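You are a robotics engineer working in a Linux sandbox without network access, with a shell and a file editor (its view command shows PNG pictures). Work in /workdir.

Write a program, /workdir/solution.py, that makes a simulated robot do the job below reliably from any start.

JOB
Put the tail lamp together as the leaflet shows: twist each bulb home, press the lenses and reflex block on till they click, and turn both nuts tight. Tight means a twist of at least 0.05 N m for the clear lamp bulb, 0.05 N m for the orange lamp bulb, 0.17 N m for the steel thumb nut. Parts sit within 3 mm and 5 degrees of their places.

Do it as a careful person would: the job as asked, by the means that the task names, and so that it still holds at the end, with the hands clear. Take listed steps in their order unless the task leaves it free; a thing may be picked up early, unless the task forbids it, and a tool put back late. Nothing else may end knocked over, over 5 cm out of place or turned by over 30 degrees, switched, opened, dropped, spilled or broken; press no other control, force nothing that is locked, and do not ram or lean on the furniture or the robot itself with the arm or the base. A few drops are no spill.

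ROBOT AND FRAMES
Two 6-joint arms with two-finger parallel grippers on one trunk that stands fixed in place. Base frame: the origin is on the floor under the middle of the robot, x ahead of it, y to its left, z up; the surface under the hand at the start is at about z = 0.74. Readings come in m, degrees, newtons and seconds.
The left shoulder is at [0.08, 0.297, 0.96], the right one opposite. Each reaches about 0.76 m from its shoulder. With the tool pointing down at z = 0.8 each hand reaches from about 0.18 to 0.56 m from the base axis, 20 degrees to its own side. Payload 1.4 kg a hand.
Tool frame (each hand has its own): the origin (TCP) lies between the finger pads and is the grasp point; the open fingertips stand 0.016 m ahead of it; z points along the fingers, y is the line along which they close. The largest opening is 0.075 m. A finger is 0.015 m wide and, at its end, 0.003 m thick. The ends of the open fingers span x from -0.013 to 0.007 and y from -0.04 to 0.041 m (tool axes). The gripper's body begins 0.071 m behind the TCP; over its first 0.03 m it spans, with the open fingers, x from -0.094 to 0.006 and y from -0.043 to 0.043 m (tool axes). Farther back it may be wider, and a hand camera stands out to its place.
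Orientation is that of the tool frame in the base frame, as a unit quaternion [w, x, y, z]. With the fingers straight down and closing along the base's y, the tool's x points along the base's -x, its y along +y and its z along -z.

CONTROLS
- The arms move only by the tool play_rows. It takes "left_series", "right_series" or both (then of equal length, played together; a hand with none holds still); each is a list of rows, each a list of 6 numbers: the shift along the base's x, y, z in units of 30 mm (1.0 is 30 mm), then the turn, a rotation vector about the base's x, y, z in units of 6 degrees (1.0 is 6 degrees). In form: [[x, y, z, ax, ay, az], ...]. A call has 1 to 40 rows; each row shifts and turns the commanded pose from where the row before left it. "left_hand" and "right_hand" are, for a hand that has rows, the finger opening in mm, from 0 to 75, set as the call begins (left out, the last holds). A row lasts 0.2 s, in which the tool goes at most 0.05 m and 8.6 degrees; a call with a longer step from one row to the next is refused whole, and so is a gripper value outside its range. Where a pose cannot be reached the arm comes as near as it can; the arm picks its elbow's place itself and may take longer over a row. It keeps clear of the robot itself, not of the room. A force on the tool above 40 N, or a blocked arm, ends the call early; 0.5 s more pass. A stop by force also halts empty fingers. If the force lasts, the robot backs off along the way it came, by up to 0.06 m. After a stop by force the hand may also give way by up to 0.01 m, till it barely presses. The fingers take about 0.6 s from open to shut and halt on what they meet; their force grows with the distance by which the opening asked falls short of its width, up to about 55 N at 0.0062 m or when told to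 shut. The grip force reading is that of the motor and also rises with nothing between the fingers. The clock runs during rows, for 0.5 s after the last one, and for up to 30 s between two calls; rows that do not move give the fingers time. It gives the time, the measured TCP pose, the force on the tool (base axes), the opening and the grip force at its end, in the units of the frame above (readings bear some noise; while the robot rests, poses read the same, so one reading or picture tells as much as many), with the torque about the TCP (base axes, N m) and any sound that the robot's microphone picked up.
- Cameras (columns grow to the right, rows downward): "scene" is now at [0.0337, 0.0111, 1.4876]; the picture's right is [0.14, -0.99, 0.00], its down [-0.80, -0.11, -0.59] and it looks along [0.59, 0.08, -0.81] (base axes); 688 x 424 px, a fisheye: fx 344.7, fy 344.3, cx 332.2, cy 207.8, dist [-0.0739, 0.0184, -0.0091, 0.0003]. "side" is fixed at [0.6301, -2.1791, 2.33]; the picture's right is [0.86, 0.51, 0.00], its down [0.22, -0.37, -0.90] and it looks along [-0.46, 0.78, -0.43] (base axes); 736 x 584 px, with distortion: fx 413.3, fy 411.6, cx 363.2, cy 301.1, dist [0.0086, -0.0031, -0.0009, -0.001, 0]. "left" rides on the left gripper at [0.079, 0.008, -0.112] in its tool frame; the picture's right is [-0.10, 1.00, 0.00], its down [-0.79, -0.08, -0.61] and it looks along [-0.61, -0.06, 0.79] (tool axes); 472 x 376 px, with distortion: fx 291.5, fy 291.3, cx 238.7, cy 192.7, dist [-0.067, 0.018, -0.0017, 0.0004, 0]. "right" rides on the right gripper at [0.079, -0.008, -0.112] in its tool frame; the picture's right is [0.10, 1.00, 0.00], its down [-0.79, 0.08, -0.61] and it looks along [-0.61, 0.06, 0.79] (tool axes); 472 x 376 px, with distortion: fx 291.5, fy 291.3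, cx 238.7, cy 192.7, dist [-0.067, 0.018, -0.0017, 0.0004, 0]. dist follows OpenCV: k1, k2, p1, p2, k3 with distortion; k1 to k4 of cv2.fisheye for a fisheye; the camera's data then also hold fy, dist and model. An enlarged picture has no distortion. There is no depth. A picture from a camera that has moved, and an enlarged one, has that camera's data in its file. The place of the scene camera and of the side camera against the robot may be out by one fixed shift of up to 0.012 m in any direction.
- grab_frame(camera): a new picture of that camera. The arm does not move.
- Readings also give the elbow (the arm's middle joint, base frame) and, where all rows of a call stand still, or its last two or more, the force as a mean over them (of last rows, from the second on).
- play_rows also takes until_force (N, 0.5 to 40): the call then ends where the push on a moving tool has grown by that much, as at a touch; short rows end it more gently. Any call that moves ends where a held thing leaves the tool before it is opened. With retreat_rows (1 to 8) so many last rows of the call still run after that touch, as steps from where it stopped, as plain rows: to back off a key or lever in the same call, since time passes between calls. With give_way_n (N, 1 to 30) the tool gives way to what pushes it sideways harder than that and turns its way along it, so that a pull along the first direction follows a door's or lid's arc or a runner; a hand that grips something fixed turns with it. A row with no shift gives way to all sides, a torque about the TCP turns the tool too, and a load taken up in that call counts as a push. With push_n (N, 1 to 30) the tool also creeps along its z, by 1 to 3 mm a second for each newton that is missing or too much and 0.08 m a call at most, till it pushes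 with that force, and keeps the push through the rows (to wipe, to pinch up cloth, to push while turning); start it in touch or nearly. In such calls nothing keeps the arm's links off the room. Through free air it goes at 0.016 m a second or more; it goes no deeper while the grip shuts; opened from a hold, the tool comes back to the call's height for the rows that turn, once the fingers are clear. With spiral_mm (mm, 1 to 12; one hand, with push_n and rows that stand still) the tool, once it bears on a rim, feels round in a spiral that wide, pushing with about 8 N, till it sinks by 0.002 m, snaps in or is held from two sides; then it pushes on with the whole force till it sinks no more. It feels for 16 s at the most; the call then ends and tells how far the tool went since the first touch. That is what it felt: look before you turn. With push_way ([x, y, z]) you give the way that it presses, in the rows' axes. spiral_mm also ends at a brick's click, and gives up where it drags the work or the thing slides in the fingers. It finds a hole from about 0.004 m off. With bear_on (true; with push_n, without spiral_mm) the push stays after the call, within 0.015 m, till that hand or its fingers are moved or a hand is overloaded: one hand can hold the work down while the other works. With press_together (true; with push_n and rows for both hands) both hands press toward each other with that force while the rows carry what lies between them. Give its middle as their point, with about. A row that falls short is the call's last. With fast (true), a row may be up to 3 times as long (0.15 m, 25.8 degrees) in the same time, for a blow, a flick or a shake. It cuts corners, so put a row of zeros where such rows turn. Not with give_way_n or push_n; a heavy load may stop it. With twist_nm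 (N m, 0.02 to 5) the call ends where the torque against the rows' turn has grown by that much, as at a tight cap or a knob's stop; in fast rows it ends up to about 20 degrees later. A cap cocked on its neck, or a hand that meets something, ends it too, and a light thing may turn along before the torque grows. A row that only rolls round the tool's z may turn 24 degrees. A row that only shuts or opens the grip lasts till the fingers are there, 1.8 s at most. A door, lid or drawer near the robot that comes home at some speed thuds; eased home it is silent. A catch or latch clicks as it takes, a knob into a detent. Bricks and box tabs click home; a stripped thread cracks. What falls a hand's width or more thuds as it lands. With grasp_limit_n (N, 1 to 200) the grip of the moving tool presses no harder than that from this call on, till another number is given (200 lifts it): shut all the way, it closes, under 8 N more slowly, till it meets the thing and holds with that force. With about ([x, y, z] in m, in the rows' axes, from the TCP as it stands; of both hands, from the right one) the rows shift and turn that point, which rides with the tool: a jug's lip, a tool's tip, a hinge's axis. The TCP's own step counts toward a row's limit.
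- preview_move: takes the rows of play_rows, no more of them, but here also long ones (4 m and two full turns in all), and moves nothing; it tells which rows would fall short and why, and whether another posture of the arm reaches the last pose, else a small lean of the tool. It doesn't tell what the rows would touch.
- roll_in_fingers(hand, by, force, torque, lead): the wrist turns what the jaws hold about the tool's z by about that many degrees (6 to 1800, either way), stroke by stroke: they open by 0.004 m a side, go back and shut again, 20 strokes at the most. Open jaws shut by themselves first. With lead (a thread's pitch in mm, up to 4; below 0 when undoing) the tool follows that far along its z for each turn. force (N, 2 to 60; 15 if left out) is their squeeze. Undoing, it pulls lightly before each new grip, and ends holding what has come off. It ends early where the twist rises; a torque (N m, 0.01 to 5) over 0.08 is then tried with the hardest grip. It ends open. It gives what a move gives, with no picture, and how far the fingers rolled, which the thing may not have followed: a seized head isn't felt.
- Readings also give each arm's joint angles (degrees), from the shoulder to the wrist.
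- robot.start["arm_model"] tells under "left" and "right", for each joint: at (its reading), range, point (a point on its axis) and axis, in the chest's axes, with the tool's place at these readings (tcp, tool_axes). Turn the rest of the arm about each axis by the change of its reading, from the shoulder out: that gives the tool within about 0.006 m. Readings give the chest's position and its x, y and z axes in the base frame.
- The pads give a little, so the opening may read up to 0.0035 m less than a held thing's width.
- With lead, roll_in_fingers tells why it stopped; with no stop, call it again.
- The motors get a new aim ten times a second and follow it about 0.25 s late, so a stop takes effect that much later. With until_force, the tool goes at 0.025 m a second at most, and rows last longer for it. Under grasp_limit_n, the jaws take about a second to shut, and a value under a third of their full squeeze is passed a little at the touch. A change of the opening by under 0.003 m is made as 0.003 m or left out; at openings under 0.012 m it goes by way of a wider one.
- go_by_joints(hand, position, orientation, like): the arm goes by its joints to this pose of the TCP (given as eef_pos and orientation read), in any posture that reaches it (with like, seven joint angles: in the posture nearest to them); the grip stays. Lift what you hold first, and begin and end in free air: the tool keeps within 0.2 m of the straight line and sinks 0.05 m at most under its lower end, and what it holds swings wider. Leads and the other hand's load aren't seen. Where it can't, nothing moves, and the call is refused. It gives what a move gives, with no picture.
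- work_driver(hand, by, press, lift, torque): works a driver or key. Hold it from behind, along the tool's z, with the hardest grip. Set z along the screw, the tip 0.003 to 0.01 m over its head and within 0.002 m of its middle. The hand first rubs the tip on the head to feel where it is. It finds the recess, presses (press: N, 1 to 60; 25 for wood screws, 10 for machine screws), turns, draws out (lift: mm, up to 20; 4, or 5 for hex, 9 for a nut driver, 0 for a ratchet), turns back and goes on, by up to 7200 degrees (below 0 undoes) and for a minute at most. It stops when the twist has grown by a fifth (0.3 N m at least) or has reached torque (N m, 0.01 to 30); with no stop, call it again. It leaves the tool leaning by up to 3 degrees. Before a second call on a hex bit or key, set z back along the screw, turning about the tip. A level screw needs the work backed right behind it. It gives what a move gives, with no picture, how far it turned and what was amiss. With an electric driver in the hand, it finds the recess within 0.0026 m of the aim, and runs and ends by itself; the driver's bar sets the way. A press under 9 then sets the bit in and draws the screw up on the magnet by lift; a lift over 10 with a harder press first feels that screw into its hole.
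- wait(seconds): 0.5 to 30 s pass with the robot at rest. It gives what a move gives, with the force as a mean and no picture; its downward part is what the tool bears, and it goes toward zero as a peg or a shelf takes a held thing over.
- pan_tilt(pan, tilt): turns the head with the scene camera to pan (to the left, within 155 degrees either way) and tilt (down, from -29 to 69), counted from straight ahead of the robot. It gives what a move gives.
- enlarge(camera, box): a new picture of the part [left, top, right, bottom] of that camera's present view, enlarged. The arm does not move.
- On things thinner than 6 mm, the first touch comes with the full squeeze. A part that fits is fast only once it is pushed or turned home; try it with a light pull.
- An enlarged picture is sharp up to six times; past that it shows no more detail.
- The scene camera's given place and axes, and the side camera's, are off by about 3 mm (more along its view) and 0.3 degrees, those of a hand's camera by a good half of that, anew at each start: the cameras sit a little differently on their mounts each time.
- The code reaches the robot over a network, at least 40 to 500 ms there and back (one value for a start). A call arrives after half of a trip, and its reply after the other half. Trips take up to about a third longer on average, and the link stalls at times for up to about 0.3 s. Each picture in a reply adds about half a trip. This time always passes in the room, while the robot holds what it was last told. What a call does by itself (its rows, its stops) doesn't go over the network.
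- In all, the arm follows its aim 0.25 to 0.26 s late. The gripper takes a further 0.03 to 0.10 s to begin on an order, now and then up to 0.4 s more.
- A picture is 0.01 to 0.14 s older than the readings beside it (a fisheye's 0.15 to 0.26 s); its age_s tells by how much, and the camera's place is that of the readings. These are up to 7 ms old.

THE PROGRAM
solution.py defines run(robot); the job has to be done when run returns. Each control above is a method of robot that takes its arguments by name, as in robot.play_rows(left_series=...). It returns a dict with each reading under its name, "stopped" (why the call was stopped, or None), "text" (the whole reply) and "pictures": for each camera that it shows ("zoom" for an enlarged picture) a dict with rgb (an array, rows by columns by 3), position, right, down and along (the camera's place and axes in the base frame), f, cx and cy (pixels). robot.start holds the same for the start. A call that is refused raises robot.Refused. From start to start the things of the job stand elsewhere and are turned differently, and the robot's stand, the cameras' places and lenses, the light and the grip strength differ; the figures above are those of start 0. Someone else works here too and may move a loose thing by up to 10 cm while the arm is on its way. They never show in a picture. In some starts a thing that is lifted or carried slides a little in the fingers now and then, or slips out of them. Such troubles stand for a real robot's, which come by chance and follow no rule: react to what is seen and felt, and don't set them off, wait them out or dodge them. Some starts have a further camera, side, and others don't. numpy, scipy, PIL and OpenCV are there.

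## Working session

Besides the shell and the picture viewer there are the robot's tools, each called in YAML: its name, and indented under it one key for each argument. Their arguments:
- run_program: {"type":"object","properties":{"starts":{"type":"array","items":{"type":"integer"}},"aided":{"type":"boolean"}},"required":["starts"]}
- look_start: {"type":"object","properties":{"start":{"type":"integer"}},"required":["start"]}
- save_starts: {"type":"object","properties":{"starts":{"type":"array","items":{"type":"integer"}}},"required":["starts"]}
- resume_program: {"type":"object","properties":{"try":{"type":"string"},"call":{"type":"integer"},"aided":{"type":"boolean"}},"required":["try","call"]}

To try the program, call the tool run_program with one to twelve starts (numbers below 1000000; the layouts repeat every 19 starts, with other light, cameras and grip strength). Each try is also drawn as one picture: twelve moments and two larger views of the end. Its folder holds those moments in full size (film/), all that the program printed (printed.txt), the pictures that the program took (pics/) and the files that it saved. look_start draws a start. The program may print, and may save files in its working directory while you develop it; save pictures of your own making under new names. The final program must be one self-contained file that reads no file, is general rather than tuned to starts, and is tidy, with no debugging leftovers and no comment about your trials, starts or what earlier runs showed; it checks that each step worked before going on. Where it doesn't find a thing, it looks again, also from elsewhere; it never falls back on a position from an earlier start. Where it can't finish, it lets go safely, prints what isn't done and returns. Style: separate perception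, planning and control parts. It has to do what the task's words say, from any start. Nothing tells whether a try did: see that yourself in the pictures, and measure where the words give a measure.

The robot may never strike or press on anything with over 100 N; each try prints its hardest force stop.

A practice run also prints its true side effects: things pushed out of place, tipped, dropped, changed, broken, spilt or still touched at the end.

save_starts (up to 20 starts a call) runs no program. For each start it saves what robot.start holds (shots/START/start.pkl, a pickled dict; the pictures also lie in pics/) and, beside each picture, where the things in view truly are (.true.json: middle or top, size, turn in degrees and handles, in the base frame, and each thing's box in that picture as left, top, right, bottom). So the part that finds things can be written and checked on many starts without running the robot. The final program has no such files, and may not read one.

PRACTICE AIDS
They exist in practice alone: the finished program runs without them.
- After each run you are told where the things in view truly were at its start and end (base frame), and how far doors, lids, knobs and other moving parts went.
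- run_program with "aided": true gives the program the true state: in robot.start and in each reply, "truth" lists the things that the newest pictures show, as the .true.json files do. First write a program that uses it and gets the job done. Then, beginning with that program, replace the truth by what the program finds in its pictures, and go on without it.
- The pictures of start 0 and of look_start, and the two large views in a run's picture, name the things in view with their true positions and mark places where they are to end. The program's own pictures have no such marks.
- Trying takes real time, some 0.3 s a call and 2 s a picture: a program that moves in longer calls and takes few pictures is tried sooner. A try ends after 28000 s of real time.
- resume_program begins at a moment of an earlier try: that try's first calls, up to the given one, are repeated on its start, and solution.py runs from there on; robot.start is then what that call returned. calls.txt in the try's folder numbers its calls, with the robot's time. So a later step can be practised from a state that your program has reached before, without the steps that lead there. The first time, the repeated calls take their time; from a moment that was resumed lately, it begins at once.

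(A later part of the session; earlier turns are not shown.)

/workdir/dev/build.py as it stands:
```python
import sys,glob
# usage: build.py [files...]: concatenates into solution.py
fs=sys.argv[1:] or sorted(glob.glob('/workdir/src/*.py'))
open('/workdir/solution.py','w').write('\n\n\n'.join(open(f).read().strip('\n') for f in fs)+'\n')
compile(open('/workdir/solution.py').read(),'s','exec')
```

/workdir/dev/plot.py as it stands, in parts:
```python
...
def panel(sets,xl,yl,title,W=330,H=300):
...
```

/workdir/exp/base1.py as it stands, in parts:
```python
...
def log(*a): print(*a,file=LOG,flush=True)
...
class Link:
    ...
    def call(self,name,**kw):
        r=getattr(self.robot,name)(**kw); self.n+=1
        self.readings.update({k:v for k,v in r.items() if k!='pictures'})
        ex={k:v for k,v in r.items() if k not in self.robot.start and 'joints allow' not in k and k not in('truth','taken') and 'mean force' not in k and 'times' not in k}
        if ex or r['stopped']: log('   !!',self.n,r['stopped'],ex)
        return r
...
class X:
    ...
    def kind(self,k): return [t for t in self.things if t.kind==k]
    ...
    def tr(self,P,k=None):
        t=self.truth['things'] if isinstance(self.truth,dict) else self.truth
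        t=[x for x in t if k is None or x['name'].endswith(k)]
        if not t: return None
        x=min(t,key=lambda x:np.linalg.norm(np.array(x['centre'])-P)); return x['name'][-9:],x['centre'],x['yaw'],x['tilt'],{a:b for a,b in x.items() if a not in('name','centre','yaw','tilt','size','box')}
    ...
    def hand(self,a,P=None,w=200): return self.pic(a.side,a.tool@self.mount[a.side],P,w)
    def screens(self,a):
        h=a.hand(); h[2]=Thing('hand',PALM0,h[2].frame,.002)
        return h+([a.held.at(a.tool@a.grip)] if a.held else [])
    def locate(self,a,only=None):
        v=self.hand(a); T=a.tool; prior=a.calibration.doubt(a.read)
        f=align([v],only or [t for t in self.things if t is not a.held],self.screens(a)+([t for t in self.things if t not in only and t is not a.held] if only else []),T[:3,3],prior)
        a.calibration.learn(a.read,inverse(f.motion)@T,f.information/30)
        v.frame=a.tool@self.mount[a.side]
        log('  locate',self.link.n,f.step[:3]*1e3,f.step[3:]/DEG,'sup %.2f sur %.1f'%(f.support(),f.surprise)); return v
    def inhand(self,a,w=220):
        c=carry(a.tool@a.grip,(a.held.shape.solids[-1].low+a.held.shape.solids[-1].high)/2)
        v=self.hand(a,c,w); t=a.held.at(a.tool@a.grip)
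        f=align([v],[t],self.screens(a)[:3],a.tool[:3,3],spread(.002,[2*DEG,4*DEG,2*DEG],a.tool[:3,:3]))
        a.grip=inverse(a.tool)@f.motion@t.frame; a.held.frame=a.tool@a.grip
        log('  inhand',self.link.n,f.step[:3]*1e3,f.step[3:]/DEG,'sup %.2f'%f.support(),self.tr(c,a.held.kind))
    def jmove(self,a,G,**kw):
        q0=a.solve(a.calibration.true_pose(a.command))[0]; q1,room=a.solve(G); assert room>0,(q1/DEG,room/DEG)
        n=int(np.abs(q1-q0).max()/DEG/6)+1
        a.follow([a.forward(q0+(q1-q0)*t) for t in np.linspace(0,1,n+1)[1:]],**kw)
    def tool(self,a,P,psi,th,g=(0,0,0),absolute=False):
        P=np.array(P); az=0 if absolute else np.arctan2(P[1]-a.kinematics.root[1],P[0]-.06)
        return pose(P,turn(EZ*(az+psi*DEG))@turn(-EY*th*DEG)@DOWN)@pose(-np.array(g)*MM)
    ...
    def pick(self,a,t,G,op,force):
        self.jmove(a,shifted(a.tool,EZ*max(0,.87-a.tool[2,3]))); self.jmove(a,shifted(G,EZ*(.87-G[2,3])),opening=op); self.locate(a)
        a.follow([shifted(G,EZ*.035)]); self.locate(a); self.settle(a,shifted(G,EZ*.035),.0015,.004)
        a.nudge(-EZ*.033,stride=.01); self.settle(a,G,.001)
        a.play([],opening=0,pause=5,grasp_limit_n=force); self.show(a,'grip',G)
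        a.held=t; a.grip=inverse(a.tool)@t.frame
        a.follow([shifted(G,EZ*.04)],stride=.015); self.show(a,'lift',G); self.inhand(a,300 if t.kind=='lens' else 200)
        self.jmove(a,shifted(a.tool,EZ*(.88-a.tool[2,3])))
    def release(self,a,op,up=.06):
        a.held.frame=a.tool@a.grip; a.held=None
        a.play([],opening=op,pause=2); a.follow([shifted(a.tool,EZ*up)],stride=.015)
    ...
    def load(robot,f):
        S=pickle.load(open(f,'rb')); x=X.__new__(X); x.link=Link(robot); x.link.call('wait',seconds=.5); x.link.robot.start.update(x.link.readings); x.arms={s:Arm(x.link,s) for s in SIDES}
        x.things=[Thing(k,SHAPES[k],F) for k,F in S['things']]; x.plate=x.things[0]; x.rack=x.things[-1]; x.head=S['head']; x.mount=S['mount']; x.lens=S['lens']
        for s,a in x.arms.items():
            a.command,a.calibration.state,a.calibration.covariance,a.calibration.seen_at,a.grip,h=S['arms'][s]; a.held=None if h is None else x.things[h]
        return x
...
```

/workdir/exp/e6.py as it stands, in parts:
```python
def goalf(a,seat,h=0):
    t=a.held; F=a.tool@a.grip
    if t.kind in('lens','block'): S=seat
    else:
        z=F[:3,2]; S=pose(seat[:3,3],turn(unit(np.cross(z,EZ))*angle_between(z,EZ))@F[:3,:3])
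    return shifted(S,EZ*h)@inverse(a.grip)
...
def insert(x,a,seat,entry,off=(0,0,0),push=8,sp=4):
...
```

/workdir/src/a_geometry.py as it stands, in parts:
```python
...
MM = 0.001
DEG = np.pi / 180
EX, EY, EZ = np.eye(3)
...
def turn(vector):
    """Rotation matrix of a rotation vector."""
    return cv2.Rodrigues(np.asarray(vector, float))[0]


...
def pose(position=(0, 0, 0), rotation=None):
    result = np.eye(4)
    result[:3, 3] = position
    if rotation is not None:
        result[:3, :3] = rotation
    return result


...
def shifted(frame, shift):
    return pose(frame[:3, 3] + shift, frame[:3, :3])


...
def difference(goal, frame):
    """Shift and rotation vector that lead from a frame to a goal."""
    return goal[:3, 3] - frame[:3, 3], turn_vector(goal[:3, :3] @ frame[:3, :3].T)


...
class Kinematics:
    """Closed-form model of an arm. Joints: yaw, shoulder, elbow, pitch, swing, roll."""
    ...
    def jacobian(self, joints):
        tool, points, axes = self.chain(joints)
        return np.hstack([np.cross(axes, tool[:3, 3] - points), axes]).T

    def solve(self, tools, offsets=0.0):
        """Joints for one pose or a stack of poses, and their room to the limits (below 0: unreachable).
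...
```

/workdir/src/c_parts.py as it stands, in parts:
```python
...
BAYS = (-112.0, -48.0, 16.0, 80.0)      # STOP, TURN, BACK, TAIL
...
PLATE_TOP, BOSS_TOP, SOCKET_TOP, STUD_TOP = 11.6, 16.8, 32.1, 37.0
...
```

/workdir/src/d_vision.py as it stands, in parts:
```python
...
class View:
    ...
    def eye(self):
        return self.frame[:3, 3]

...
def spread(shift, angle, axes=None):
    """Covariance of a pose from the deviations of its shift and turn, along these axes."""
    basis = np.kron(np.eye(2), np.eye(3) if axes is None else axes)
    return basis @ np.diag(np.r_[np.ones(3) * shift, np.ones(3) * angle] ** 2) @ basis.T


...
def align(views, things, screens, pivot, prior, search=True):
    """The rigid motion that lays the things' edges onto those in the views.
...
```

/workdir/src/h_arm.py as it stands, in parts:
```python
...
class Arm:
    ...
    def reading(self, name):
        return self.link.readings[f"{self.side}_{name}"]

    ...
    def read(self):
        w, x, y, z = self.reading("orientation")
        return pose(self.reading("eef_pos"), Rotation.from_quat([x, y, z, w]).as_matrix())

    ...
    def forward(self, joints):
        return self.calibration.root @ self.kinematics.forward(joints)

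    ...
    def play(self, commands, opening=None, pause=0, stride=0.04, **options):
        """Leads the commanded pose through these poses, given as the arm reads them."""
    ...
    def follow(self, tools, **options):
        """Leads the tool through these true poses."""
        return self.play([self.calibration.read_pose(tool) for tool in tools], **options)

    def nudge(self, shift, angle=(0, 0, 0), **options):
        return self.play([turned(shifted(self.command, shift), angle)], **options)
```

View /workdir/view/a.png

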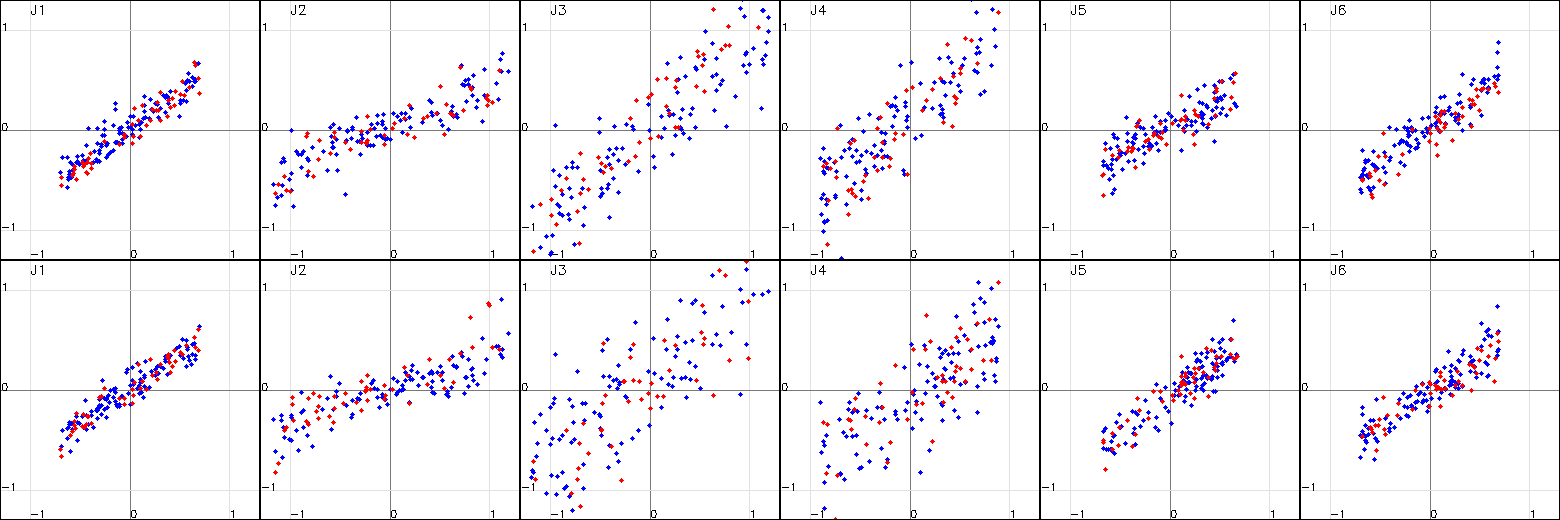

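```bash
cd /workdir && cat > /tmp/an.py <<'E'
import pickle,numpy as np,cv2,sys
sys.path.insert(0,'/workdir/dev'); from plot import panel
exec(open('/workdir/src/a_geometry.py').read())
np.set_printoptions(precision=2,suppress=True,linewidth=200)
rows=[]
for s,side in ((18,'left'),(0,'right')):
    R=pickle.load(open(f'/workdir/runs/010_start{s}/rec.pkl','rb')); D=np.pi/180; K=Kinematics(side); J=K.jacobian(R[0]['q'])
    print('q',R[0]['q']/D)
    az=R[0]['q'][0]; B=turn(-EZ*az); Jp=B@J[:3]*D*1e3
    u=np.array([r['cmd']-r['qb'] for r in R])/D; d=np.array([r['q']-r['qb'] for r in R])/D; e=np.array([r['c0']-r['qb'] for r in R])/D
    tau=np.array([K.jacobian(r['q']).T@r['F'] for r in R]); lag=lambda a:np.vstack([a[:1]*0,a[:-1]]); one=np.ones((len(u),1))
    print('raw resid radial/tang/z',((d-u)@Jp.T).std(0))
    for name,Xs in (('u',[u]),('u,e',[u,e]),('u,e,d',[u,e,lag(d)]),('u,e,tau',[u,e,lag(tau)]),('u,e,tau,u3',[u,e,lag(tau),u**3])):
        X=np.hstack(Xs+[one]); W=np.linalg.lstsq(X,d,rcond=None)[0]; r=(d-X@W)*np.sqrt(len(X)/(len(X)-X.shape[1]))
        print(name,r.std(0),(r@Jp.T).std(0))
        if name=='u,e': print(W.T)
    st=np.array([r['step'] for r in R]); dq=np.linalg.solve(J,st.T).T/D; dq-=np.median(dq,0)
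    print('true-read scatter',(st[:,:3]@B.T).std(0)*1e3,(st[:,3:]@B.T).std(0)/D, dq.std(0))
    p=st[:,:3]@B.T*1e3; p-=np.median(p,0); dp=d@Jp.T
    ee=u-d
    rows.append(np.hstack([panel([(dp[:,j],p[:,j])],(-6,6),(-2,2),'true-read vs move %s'%'rtz'[j],260,260) for j in range(3)]+[panel([(ee[:,j],tau[:,j])],(-1,1),(-4,4),f'tau vs err J{j+1}',260,260) for j in range(3)]))
cv2.imwrite('/workdir/view/a.png',np.vstack(rows))
E
python3 /tmp/an.py
```

```text
q [-31.58  44.46  76.54  41.99  -1.6   -1.22]
raw resid radial/tang/z [1.33 1.33 3.01]
u [0.1  0.15 0.29 0.24 0.13 0.13] [0.83 0.71 1.07]
u,e [0.09 0.14 0.28 0.24 0.13 0.12] [0.84 0.66 1.07]
[[ 0.7  -0.02  0.   -0.    0.01  0.   -0.23  0.04 -0.   -0.06 -0.02  0.01  0.01]
 [-0.07  0.44 -0.02  0.02  0.02  0.01  0.1   0.08  0.15  0.13 -0.03 -0.11  0.05]
 [ 0.11  0.06  0.9  -0.01 -0.04 -0.09 -0.12 -0.07 -0.26 -0.16  0.07  0.19 -0.01]
 [-0.1  -0.07 -0.12  0.84 -0.01  0.05  0.07  0.1   0.19  0.11 -0.15 -0.09  0.14]
 [-0.03 -0.    0.02 -0.02  0.54 -0.05  0.07 -0.01 -0.03  0.01 -0.02 -0.01  0.02]
 [-0.02 -0.02 -0.   -0.01  0.03  0.73 -0.15  0.05  0.08  0.08 -0.05 -0.13  0.02]]
u,e,d [0.09 0.14 0.28 0.24 0.13 0.12] [0.85 0.66 1.09]
u,e,tau [0.09 0.14 0.28 0.24 0.13 0.12] [0.84 0.65 1.09]
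u,e,tau,u3 [0.09 0.13 0.28 0.24 0.12 0.12] [0.84 0.65 0.99]
true-read scatter [0.39 1.09 0.95] [0.12 0.31 0.13] [0.15 0.17 0.51 0.66 0.13 0.07]
q [30.63 50.76 68.65 27.99  2.67 -0.29]
raw resid radial/tang/z [1.44 1.53 4.05]
u [0.09 0.16 0.38 0.29 0.13 0.13] [1.06 0.78 1.64]
u,e [0.09 0.15 0.36 0.28 0.12 0.12] [1.04 0.76 1.62]
[[ 0.68  0.01  0.02 -0.04 -0.02 -0.03 -0.16 -0.01  0.    0.07 -0.04  0.    0.02]
 [-0.03  0.37 -0.01  0.02 -0.01 -0.06 -0.05  0.05  0.21  0.19 -0.02  0.12  0.01]
 [ 0.15  0.06  0.89  0.12  0.1   0.14  0.22  0.04 -0.41 -0.32  0.07  0.    0.08]
 [-0.11 -0.03 -0.08  0.72 -0.05 -0.13 -0.16  0.01  0.24  0.2  -0.07 -0.04 -0.06]
 [-0.01  0.01 -0.01  0.03  0.74  0.04  0.13 -0.02  0.03  0.    0.08 -0.04 -0.08]
 [-0.01  0.   -0.01 -0.04 -0.02  0.67 -0.14  0.03 -0.07 -0.06 -0.04 -0.04 -0.02]]
u,e,d [0.09 0.15 0.36 0.28 0.12 0.12] [1.05 0.77 1.63]
u,e,tau [0.09 0.15 0.37 0.29 0.12 0.12] [1.02 0.76 1.6 ]
u,e,tau,u3 [0.09 0.14 0.37 0.28 0.12 0.12] [1.03 0.76 1.56]
true-read scatter [0.25 1.22 0.56] [0.07 0.09 0.13] [0.13 0.07 0.15 0.17 0.09 0.06]
```

View /workdir/view/a.png

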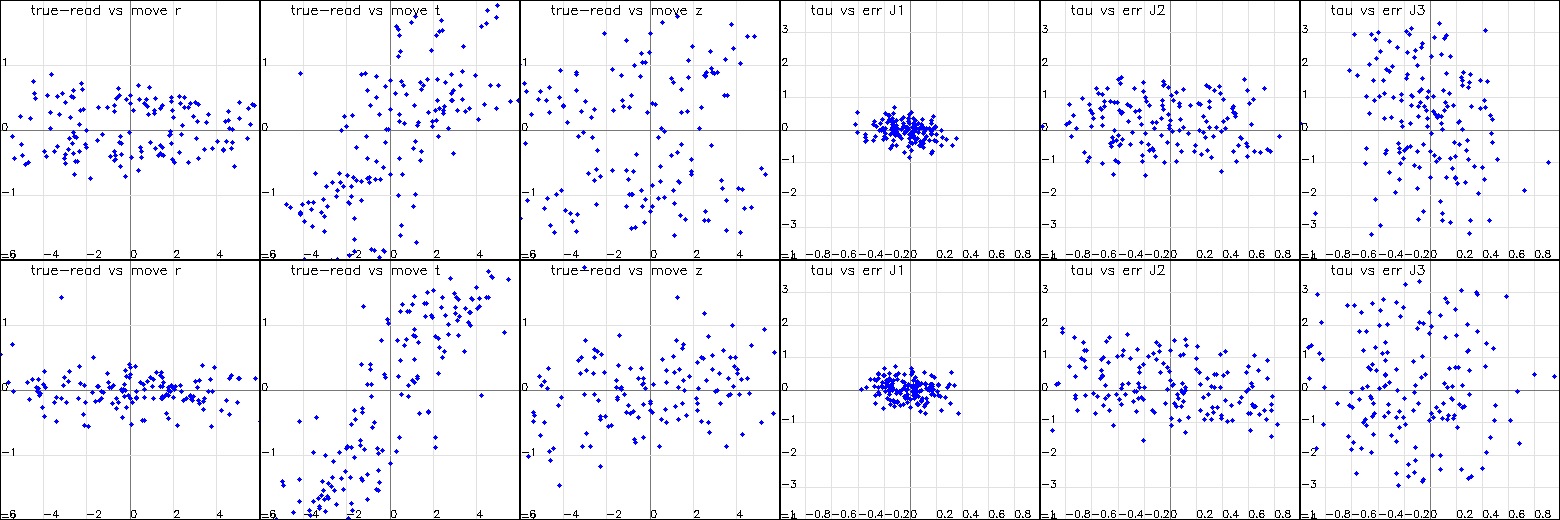

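```bash
cd /workdir && cat > /tmp/an2.py <<'E'
import pickle,numpy as np,cv2,sys
sys.path.insert(0,'/workdir/dev'); from plot import panel
exec(open('/workdir/src/a_geometry.py').read())
np.set_printoptions(precision=2,suppress=True,linewidth=200)
rows=[]
for s,side in ((18,'left'),(0,'right')):
    R=pickle.load(open(f'/workdir/runs/010_start{s}/rec.pkl','rb')); D=np.pi/180; K=Kinematics(side); J=K.jacobian(R[0]['q'])
    az=R[0]['q'][0]; B=turn(-EZ*az); Jp=B@J[:3]*D*1e3
    q=np.array([r['q'] for r in R])/D; c=np.array([r['cmd'] for r in R])/D; c-=q.mean(0); q-=q.mean(0)
    tau=np.array([K.jacobian(r['q']).T@r['F'] for r in R])
    st=-np.array([r['step'] for r in R]); st-=st.mean(0); p=st[:,:3]@B.T*1e3; dq=np.linalg.solve(J,st.T).T/D
    t1=q[:,0]+p[:,1]/Jp[1,0]
    T=q@Jp.T+p; C=c@Jp.T
    P=lambda x,y,a,b,t:panel([(x,y)],(-a,a),(-b,b),t,260,260)
    rows.append(np.hstack([P(c[1:,0]-t1[:-1],np.diff(t1),1,1,'true dJ1 vs u'),P(c[:,0]-q[:,0],p[:,1],.6,2.5,'t-r vs cmd-read'),P(tau[:,0],p[:,1],1,2.5,'t-r vs tau1'),P(p[:,0],p[:,2],2,2,'z vs r'),P(tau[:,2],p[:,2],4,2,'z vs tau3'),P(c[:,3]-q[:,3],p[:,2],1,2,'z vs err4')]))
    for name,X in (('err',[c-q]),('tau',[tau]),('err,tau',[c-q,tau]),('err,tau,q',[c-q,tau,q]),('err,tau,sgn',[c-q,tau,np.tanh(np.diff(q,axis=0,prepend=q[:1])/.2)])):
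        X=np.hstack(X+[np.ones((len(q),1))]); W=np.linalg.lstsq(X,p,rcond=None)[0]; print(name,(p-X@W).std(0),p.std(0))
        if name=='err,tau': print(W.T)
    for b in (.1,.13,.16,.2,.25):
        y=q[0,0];o=[]
        for v in q[:,0]: y=np.clip(y,v-b,v+b); o.append(y-v)
        print('play',b,(p[:,1]-np.array(o)*Jp[1,0]).std())
cv2.imwrite('/workdir/view/a.png',np.vstack(rows))
E
python3 /tmp/an2.py
```

```text
err [0.38 0.87 0.85] [0.39 1.09 0.95]
tau [0.37 0.99 0.87] [0.39 1.09 0.95]
err,tau [0.36 0.77 0.83] [0.39 1.09 0.95]
[[-0.37 -0.01  0.2   0.32 -0.07  0.05  0.16  0.22 -0.59  0.76 -0.32  0.43  0.03]
 [-4.11  0.09 -0.6  -0.89 -1.86  0.14  3.69  1.02 -2.12  2.33 -8.66  2.05 -0.27]
 [ 0.58  0.77 -0.22 -0.77 -0.03 -0.27 -0.63  0.43 -0.74  0.87  1.06 -0.34 -0.12]]
err,tau,q [0.36 0.72 0.81] [0.39 1.09 0.95]
err,tau,sgn [0.34 0.7  0.8 ] [0.39 1.09 0.95]
play 0.1 0.7453678045347646
play 0.13 0.7301938506908908
play 0.16 0.7624439469775699
play 0.2 0.8483148747784099
play 0.25 1.0274400610828076
err [0.24 0.92 0.5 ] [0.25 1.22 0.56]
tau [0.22 1.11 0.34] [0.25 1.22 0.56]
err,tau [0.21 0.78 0.31] [0.25 1.22 0.56]
[[ -0.     0.11   0.01  -0.12  -0.14   0.02  -0.09  -0.39   0.77  -0.69   0.16   0.06   0.03]
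 [ -5.23   0.07  -0.45  -0.41  -2.18   0.4    3.94  -1.69   3.81  -4.08 -11.83   3.55   0.09]
 [ -0.13   0.39   0.35   0.26  -0.04   0.12   0.03   0.17  -0.93   1.46  -0.47   0.5    0.02]]
err,tau,q [0.2  0.68 0.27] [0.25 1.22 0.56]
err,tau,sgn [0.2  0.52 0.3 ] [0.25 1.22 0.56]
play 0.1 0.5602962826557175
play 0.13 0.48429320075566545
play 0.16 0.519607702306389
play 0.2 0.7287138849797252
play 0.25 1.0549768138202316
```

View /workdir/view/a.png

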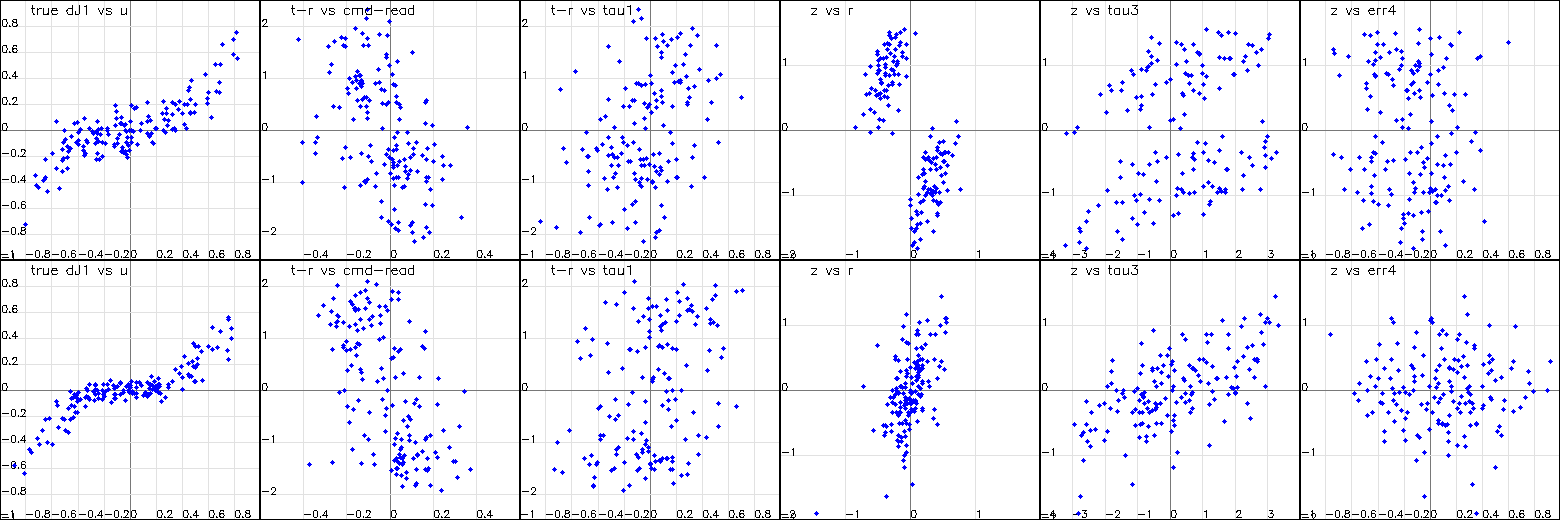

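```bash
cd /workdir && cat > exp/e8.py <<'E'
def run(robot):
    x=X(robot); P=x.plate.frame
    left='start18' in os.getcwd()
    a=x.arms['left' if left else 'right']; K=a.kinematics
    seat=P@pose([BAYS[0 if left else 3]*MM,0,BOSS_TOP*MM])
    x.jmove(a,x.tool(a,seat[:3,3]+[0,0,.10],0,15 if left else 30),opening=.05); x.locate(a)
    x.jmove(a,x.tool(a,seat[:3,3]+[0,0,.075],0,15 if left else 30),pause=10); x.locate(a)
    q0=K.solve(a.read)[0]; B=turn(-EZ*q0[0]); T0=a.tool; R0=a.read
    def rep(tag):
        v=x.hand(a); T=a.tool
        f=align([v],[x.plate],x.screens(a)+x.things[1:],T[:3,3],spread(.002,.3*DEG))
        e=B@difference(a.read,a.command)[0]*1e3; s=-B@f.step[:3]*1e3
        log('%-8s %.1f'%(tag,x.link.readings['clock']),'read-cmd',e,'true-cmd',e+s,'F',B@a.reading('ft_force'))
    for name,d,st in (('down',[0,0,-.015],.015),('tang',[0,.004,0],.015),('rad',[.004,0,0],.015),('tang-2',[0,-.002,0],.015),('up',[0,0,.015],.015),('slowdown',[0,0,-.015],.001)):
        a.nudge(B.T@d,stride=st); rep(name)
        for t in (.5,.5,1,3): x.link.call('wait',seconds=t); rep('')
E
python3 dev/build.py src/[abcd]_*.py src/h_arm.py exp/base1.py exp/e8.py
```

```text
(no output)
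```

run_program:
  starts: [0]
  aided: true

```text
start 0: the program ran to its end; ended at 102 s after 71 calls; force stops 0; side effects: none; picture: runs/011_start0/film.png
truly, at the start (base frame, m): lamp back plate middle [0.54, 0.065, 0.758], turned -90.0 degrees; lamp reflector middle [0.374, 0.387, 0.751], turned -94.0 degrees; lamp reflector middle [0.382, 0.281, 0.751], turned 2.0 degrees; lamp reflector middle [0.58, 0.351, 0.751], turned 130.0 degrees; lamp reflector middle [0.343, 0.119, 0.751], turned -39.0 degrees; lamp rim middle [0.659, 0.056, 0.746], turned -82.0 degrees; clear lamp bulb middle [0.438, -0.174, 0.751], turned -147.0 degrees; orange lamp bulb middle [0.38, 0.033, 0.751], turned -90.0 degrees; clear lamp bulb middle [0.69, 0.289, 0.751], turned 56.0 degrees; clear lamp bulb middle [0.452, 0.425, 0.751], turned 146.0 degrees; red lens middle [0.418, -0.258, 0.769], turned 64.0 degrees; orange lens middle [0.538, -0.288, 0.769], turned 67.0 degrees; clear lens middle [0.522, -0.169, 0.769], turned 79.0 degrees; red lens middle [0.648, -0.198, 0.769], turned -168.0 degrees; red reflex block middle [0.389, -0.07, 0.753], turned -144.0 degrees; steel thumb nut middle [0.512, 0.292, 0.748], turned -28.0 degrees
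truly, at the end (base frame, m): lamp back plate middle [0.54, 0.065, 0.758], turned -90.0 degrees; lamp reflector middle [0.374, 0.387, 0.751], turned -94.0 degrees; lamp reflector middle [0.382, 0.281, 0.751], turned 2.0 degrees; lamp reflector middle [0.58, 0.351, 0.751], turned 130.0 degrees; lamp reflector middle [0.343, 0.119, 0.751], turned -39.0 degrees; lamp rim middle [0.659, 0.056, 0.746], turned -82.0 degrees; clear lamp bulb middle [0.438, -0.174, 0.751], turned -147.0 degrees; orange lamp bulb middle [0.38, 0.033, 0.751], turned -90.0 degrees; clear lamp bulb middle [0.69, 0.289, 0.751], turned 56.0 degrees; clear lamp bulb middle [0.452, 0.425, 0.751], turned 146.0 degrees; red lens middle [0.418, -0.258, 0.769], turned 64.0 degrees; orange lens middle [0.538, -0.288, 0.769], turned 67.0 degrees; clear lens middle [0.522, -0.169, 0.769], turned 79.0 degrees; red lens middle [0.648, -0.198, 0.769], turned -168.0 degrees; red reflex block middle [0.389, -0.07, 0.753], turned -144.0 degrees; steel thumb nut middle [0.512, 0.292, 0.748], turned -28.0 degrees
```

```bash
cd /workdir && grep -v '!!' runs/011_start0/log.txt | cut -c1-150
```

```text
  locate 9 [-2.5 -0.8 -3.2] [2.3 0.8 1.3] sup 0.94 sur 1.9
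  locate 11 [-0.  -0.7 -0.6] [ 0.   0.  -0.1] sup 0.92 sur 1.8
down     23.7 read-cmd [0.9 1.2 4. ] true-cmd [0.5 0.9 3.8] F [1.9 0.5 1.1]
         25.7 read-cmd [0.7 1.2 3.9] true-cmd [0.6 0.9 3.7] F [-0.1 -0.4  0.9]
         27.7 read-cmd [0.7 1.2 3.9] true-cmd [0.6 0.9 3.7] F [-0.1  1.3  0.7]
         30.1 read-cmd [0.7 1.2 3.9] true-cmd [0.6 0.9 3.7] F [ 0.1 -0.1 -0.2]
         34.6 read-cmd [0.7 1.2 3.9] true-cmd [0.6 0.8 3.7] F [ 0.3 -0.5  0.1]
tang     36.3 read-cmd [-0.1  0.3  1.8] true-cmd [-0.6 -3.   1.9] F [-1.1  0.4  0.6]
         38.2 read-cmd [-0.1  0.2  2. ] true-cmd [-0.5 -3.   1.9] F [-0.3 -0.7  1.3]
         40.3 read-cmd [-0.1  0.2  2. ] true-cmd [-0.6 -3.   1.9] F [ 0.  -0.1  0.5]
         42.7 read-cmd [-0.1  0.2  2. ] true-cmd [-0.6 -3.   1.9] F [-0.1  0.1  0. ]
         47.3 read-cmd [-0.1  0.2  2. ] true-cmd [-0.6 -3.1  1.9] F [0.1 0.8 0.6]
rad      48.9 read-cmd [ 0.  -0.4  2.1] true-cmd [-0.2 -2.9  2.2] F [-3.9  0.8  0.2]
         51.0 read-cmd [ 0.1 -0.4  2.3] true-cmd [-0.2 -2.9  2.2] F [-2.4  0.1 -0.6]
         52.9 read-cmd [ 0.1 -0.4  2.3] true-cmd [-0.2 -2.9  2.3] F [-3.   0.1 -0.1]
         55.4 read-cmd [ 0.1 -0.4  2.3] true-cmd [-0.2 -2.9  2.2] F [-2.6  0.  -1.2]
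         59.9 read-cmd [ 0.1 -0.4  2.3] true-cmd [-0.2 -2.9  2.2] F [-3.7 -0.5  1. ]
tang-2   61.6 read-cmd [0.7 0.6 2.1] true-cmd [ 0.4 -1.   2. ] F [-2.8 -0.9  0.2]
         63.5 read-cmd [0.7 0.8 1.9] true-cmd [ 0.4 -1.   2. ] F [-2.8 -0.5 -0.3]
         65.5 read-cmd [0.7 0.8 1.9] true-cmd [ 0.4 -0.9  2. ] F [-2.2  1.  -0.2]
         68.0 read-cmd [0.7 0.8 1.9] true-cmd [ 0.4 -0.9  2. ] F [-2.2 -0.1 -0.2]
         72.6 read-cmd [0.7 0.8 1.9] true-cmd [ 0.4 -1.   2.1] F [-2.   0.3 -0.4]
up       74.5 read-cmd [-1.2 -0.7 -6.1] true-cmd [-1.1 -0.9 -5.9] F [-10.1   2.1  -1.1]
         76.4 read-cmd [-0.7  0.8 -5.4] true-cmd [-1.1 -0.9 -5.9] F [-0.7  0.3 -0.5]
         78.3 read-cmd [-0.7  0.8 -5.4] true-cmd [-1.  -0.9 -5.9] F [-0.4  0.6 -1.1]
         80.8 read-cmd [-0.7  0.8 -5.4] true-cmd [-0.9 -0.8 -6.1] F [-1.2 -0.2 -0.2]
         85.2 read-cmd [-0.7  0.8 -5.4] true-cmd [-1.1 -0.9 -5.9] F [-1.4  0.5 -0.2]
slowdown 89.8 read-cmd [0.  0.3 4.5] true-cmd [-0.3 -0.9  4.4] F [-0.3 -0.2  0.3]
         91.8 read-cmd [0.  0.3 4.5] true-cmd [-0.4 -0.9  4.4] F [-0.9  0.5  1.2]
         93.7 read-cmd [0.  0.3 4.5] true-cmd [-0.3 -0.9  4.4] F [ 0.2 -0.4  0.2]
         96.2 read-cmd [0.  0.3 4.5] true-cmd [-0.4 -0.9  4.5] F [-0.5 -0.1  0.7]
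         100.7 read-cmd [0.  0.3 4.5] true-cmd [-0.4 -0.9  4.4] F [-0.7 -0.2  1.3]
```

```bash
cd /workdir && cat > /tmp/an3.py <<'E'
import pickle,numpy as np,cv2,sys
from scipy.optimize import least_squares
sys.path.insert(0,'/workdir/dev'); from plot import panel
exec(open('/workdir/src/a_geometry.py').read())
np.set_printoptions(precision=2,suppress=True,linewidth=200)
rows=[]
for s,side in ((18,'left'),(0,'right')):
    R=pickle.load(open(f'/workdir/runs/010_start{s}/rec.pkl','rb')); D=np.pi/180; K=Kinematics(side); J=K.jacobian(R[0]['q'])
    az=R[0]['q'][0]; B=turn(-EZ*az); S=np.vstack([B@J[:3]*D*1e3,B@J[3:]*4])
    q=np.array([r['q'] for r in R])/D; c=np.array([r['cmd'] for r in R])/D; c-=q.mean(0); q-=q.mean(0)
    st=-np.array([r['step'] for r in R]); st-=st.mean(0); t=q+np.linalg.solve(J,st.T).T/D
    def sim(b):
        y=c[0];o=[]
        for v in c: y=np.clip(y,v-b,v+b); o.append(y)
        return np.array(o)
    def res(b):
        r=((sim(b)-t)@S.T)[5:]; return r-r.mean(0)
    f=least_squares(lambda b:res(b).ravel(),np.full(6,.35),diff_step=.03); print(f.x,res(f.x).std(0),'no model',res(np.zeros(6)).std(0))
    rows.append(np.hstack([panel([((c[1:,j]-t[:-1,j])[:109],np.diff(t[:,j])[:109]),((c[1:,j]-t[:-1,j])[109:],np.diff(t[:,j])[109:])],(-1.3,1.3),(-1.3,1.3),f'true J{j+1}',260,260) for j in range(6)]))
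cv2.imwrite('/workdir/view/a.png',np.vstack(rows))
E
python3 /tmp/an3.py
```

```text
[0.29 0.52 0.11 0.11 0.28 0.15] [0.96 0.89 1.54 0.56 1.42 0.52] no model [1.39 2.16 3.43 1.07 2.18 1.13]
[0.29 0.52 0.06 0.08 0.2  0.19] [1.16 0.84 1.92 0.4  0.93 0.55] no model [1.46 2.48 4.24 0.69 1.92 1.23]
```

View /workdir/view/a.png

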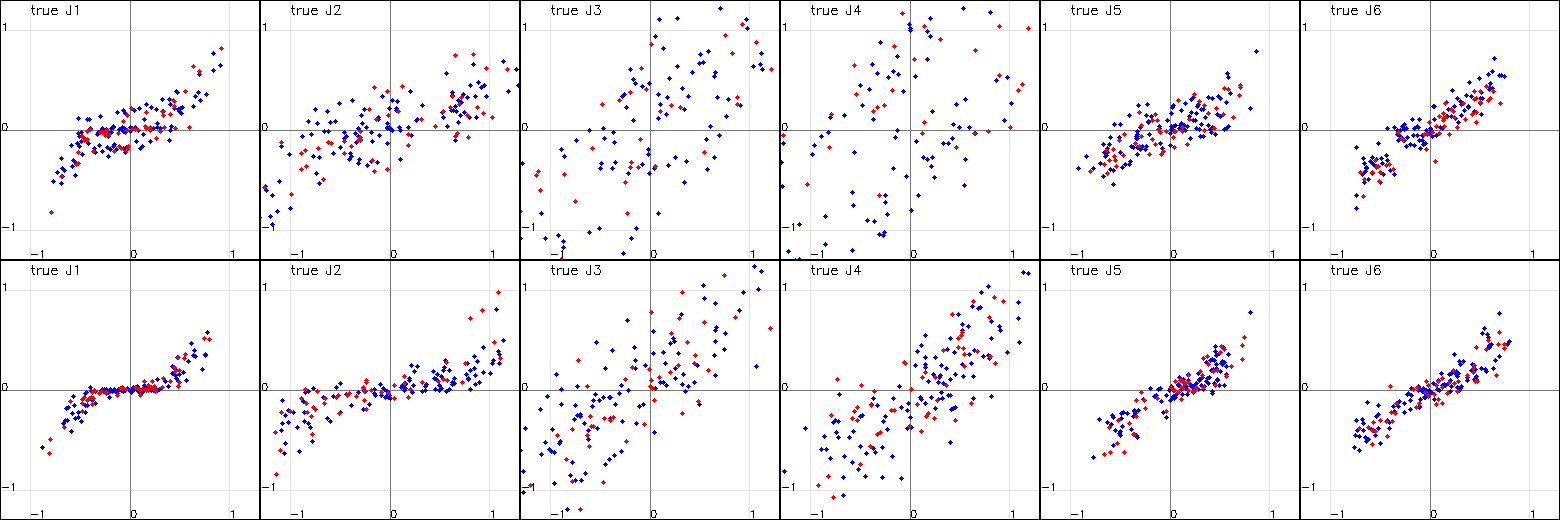

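```bash
cd /workdir && sed -n '1,7p' exp/e6.py > exp/base2.py && cat >> exp/base2.py <<'E'
def wiggle(a,tip,mode,amp,n=24):
    K=a.kinematics; C=a.command; q=K.solve(C)[0]; out=[]
    J=K.jacobian(q); lever=C[:3,:3]@tip; Jt=J[:3]+np.cross(J[3:].T,lever).T
    for i in range(1,n+1):
        r=amp*np.sin(np.pi*i/n)**.7 if i<n else 0; d=r*np.array([np.cos(i*1.35),np.sin(i*1.35),0])
        if mode=='cart': out.append(shifted(C,d))
        else:
            dq=np.zeros(6); dq[3:5]=np.linalg.solve(Jt[:2,3:5],d[:2]); out.append(K.forward(q+dq))
    return out
def trials(x,a,seat,entry,cases,w=200):
    rng=np.random.default_rng(0); B=turn(-EZ*a.solve(a.tool)[0][0])
    def err(): return B@((a.tool@a.grip)[:3,3]-(x.plate.frame@seat)[:3,3])*1e3
    def loc():
        a.calibration.covariance[16:19,16:19]+=np.eye(3)*1e-6; x.locate(a,[x.plate])
    for mode,amp,D in cases:
        S=x.plate.frame@seat
        a.follow([goalf(a,S,entry+.02)],stride=.015); a.follow([goalf(a,S,entry+.001)],stride=.01,pause=1); loc(); x.inhand(a,w); g0=a.grip; e0=err()
        d=goalf(a,S)[:3,3]-a.tool[:3,3]
        a.nudge(d+EZ*(entry-D+.003),stride=.006,pause=1); loc(); e1=err(); r=[]
        for k in range(2):
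            if err()[2]<entry*1e3-4: break
            if k: a.nudge((goalf(a,S)[:3,3]-a.tool[:3,3])*[1,1,0])
            a.play(wiggle(a,a.grip[:3,3],mode,amp),pause=1); loc(); r.append(err())
        x.inhand(a,w)
        log('TRIAL',mode,amp,D,'hover',e0,'down',e1,'wig',*r,'Fz',a.reading('ft_force')[2],'slip',difference(a.grip,g0)[1]/DEG,x.tr(S[:3,3],a.held.kind)[3:])
E
cat > exp/e9.py <<'E'
def run(robot):
    x=X(robot); L=x.arms['left']; R=x.arms['right']; P=x.plate.frame
    t=x.kind('reflector')[1]
    x.pick(L,t,x.tool(L,t.position+[0,0,.020],0,15,(-2,0,4)),.068,45)
    seat=pose([BAYS[0]*MM,0,BOSS_TOP*MM])
    x.jmove(L,x.tool(L,(P@seat)[:3,3]+[0,0,.09],0,15,(-2,0,6))); x.locate(L)
    m='cart' if 'start18' in os.getcwd() else 'wrist'
    trials(x,L,seat,.0153,[(m,amp,D) for D in (.008,.014) for amp in ((.003,.0045) if m=='cart' else (.002,.0035)) for _ in range(4)])
    x.release(L,.06)
E
python3 dev/build.py src/[abcd]_*.py src/h_arm.py exp/base1.py exp/base2.py exp/e9.py
```

```text
(no output)
```

run_program:
  starts: [18,37]
  aided: true

```text
start 18: the program ran to its end; ended at 120 s after 148 calls; force stops 0; side effects: none; picture: runs/012_start18/film.png
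truly, at the start (base frame, m): lamp back plate middle [0.464, -0.063, 0.758], turned -87.0 degrees; lamp reflector middle [0.33, 0.133, 0.751], turned -11.0 degrees; lamp reflector middle [0.334, 0.271, 0.751], turned 128.0 degrees; lamp reflector middle [0.486, 0.407, 0.751], turned 43.0 degrees; lamp reflector middle [0.684, 0.329, 0.751], turned 26.0 degrees; lamp rim middle [0.578, -0.037, 0.746], turned -93.0 degrees; clear lamp bulb middle [0.379, 0.184, 0.751], turned -123.0 degrees; orange lamp bulb middle [0.316, 0.064, 0.751], turned -175.0 degrees; clear lamp bulb middle [0.485, 0.216, 0.751], turned -106.0 degrees; clear lamp bulb middle [0.617, 0.262, 0.751], turned 50.0 degrees; red lens middle [0.582, -0.301, 0.769], turned -17.0 degrees; orange lens middle [0.402, -0.338, 0.769], turned 26.0 degrees; clear lens middle [0.513, -0.505, 0.769], turned -179.0 degrees; red lens middle [0.579, -0.407, 0.769], turned -64.0 degrees; red reflex block middle [0.358, -0.192, 0.753], turned 65.0 degrees; steel thumb nut middle [0.539, 0.277, 0.748], turned -69.0 degrees
truly, at the end (base frame, m): lamp back plate middle [0.456, -0.058, 0.758], turned -85.0 degrees; lamp reflector middle [0.33, 0.133, 0.751], turned -11.0 degrees; lamp reflector middle [0.447, 0.054, 0.769], turned 103.0 degrees; lamp reflector middle [0.486, 0.407, 0.751], turned 43.0 degrees; lamp reflector middle [0.684, 0.329, 0.751], turned 26.0 degrees; lamp rim middle [0.578, -0.037, 0.746], turned -93.0 degrees; clear lamp bulb middle [0.379, 0.184, 0.751], turned -123.0 degrees; orange lamp bulb middle [0.316, 0.064, 0.751], turned -175.0 degrees; clear lamp bulb middle [0.485, 0.216, 0.751], turned -106.0 degrees; red lens middle [0.582, -0.301, 0.769], turned -17.0 degrees; orange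 lens middle [0.402, -0.338, 0.769], turned 26.0 degrees; clear lens middle [0.513, -0.505, 0.769], turned -179.0 degrees; red lens middle [0.579, -0.407, 0.769], turned -64.0 degrees; red reflex block middle [0.358, -0.192, 0.753], turned 65.0 degrees; leaflet middle [0.792, -0.092, 0.873], turned -101.0 degrees

start 37: the program ran to its end; ended at 153 s after 154 calls; force stops 0; side effects: none; picture: runs/012_start37/film.png
truly, at the start (base frame, m): lamp back plate middle [0.464, -0.064, 0.758], turned -87.0 degrees; lamp reflector middle [0.33, 0.133, 0.751], turned -11.0 degrees; lamp reflector middle [0.334, 0.271, 0.751], turned 128.0 degrees; lamp reflector middle [0.486, 0.407, 0.751], turned 43.0 degrees; lamp reflector middle [0.685, 0.329, 0.751], turned 26.0 degrees; lamp rim middle [0.578, -0.037, 0.746], turned -93.0 degrees; clear lamp bulb middle [0.379, 0.184, 0.751], turned -123.0 degrees; orange lamp bulb middle [0.317, 0.064, 0.751], turned -175.0 degrees; clear lamp bulb middle [0.485, 0.216, 0.751], turned -106.0 degrees; clear lamp bulb middle [0.618, 0.262, 0.751], turned 50.0 degrees; red lens middle [0.582, -0.301, 0.769], turned -17.0 degrees; orange lens middle [0.402, -0.338, 0.769], turned 26.0 degrees; red lens middle [0.579, -0.407, 0.769], turned -64.0 degrees; red reflex block middle [0.358, -0.192, 0.753], turned 65.0 degrees; steel thumb nut middle [0.628, 0.191, 0.748], turned 153.0 degrees; steel thumb nut middle [0.539, 0.277, 0.748], turned -69.0 degrees
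truly, at the end (base frame, m): lamp back plate middle [0.457, -0.059, 0.758], turned -85.0 degrees; lamp reflector middle [0.33, 0.133, 0.751], turned -11.0 degrees; lamp reflector middle [0.448, 0.053, 0.769], turned 104.0 degrees; lamp reflector middle [0.486, 0.407, 0.751], turned 43.0 degrees; lamp reflector middle [0.685, 0.329, 0.751], turned 26.0 degrees; lamp rim middle [0.578, -0.037, 0.746], turned -93.0 degrees; clear lamp bulb middle [0.379, 0.184, 0.751], turned -123.0 degrees; orange lamp bulb middle [0.317, 0.064, 0.751], turned -175.0 degrees; clear lamp bulb middle [0.485, 0.216, 0.751], turned -106.0 degrees; clear lamp bulb middle [0.618, 0.262, 0.751], turned 50.0 degrees; red lens middle [0.582, -0.301, 0.769], turned -17.0 degrees; orange lens middle [0.402, -0.338, 0.769], turned 26.0 degrees; clear lens middle [0.513, -0.505, 0.769], turned -179.0 degrees; red lens middle [0.579, -0.407, 0.769], turned -64.0 degrees; red reflex block middle [0.358, -0.192, 0.753], turned 65.0 degrees; steel thumb nut middle [0.628, 0.191, 0.748], turned 153.0 degrees
```

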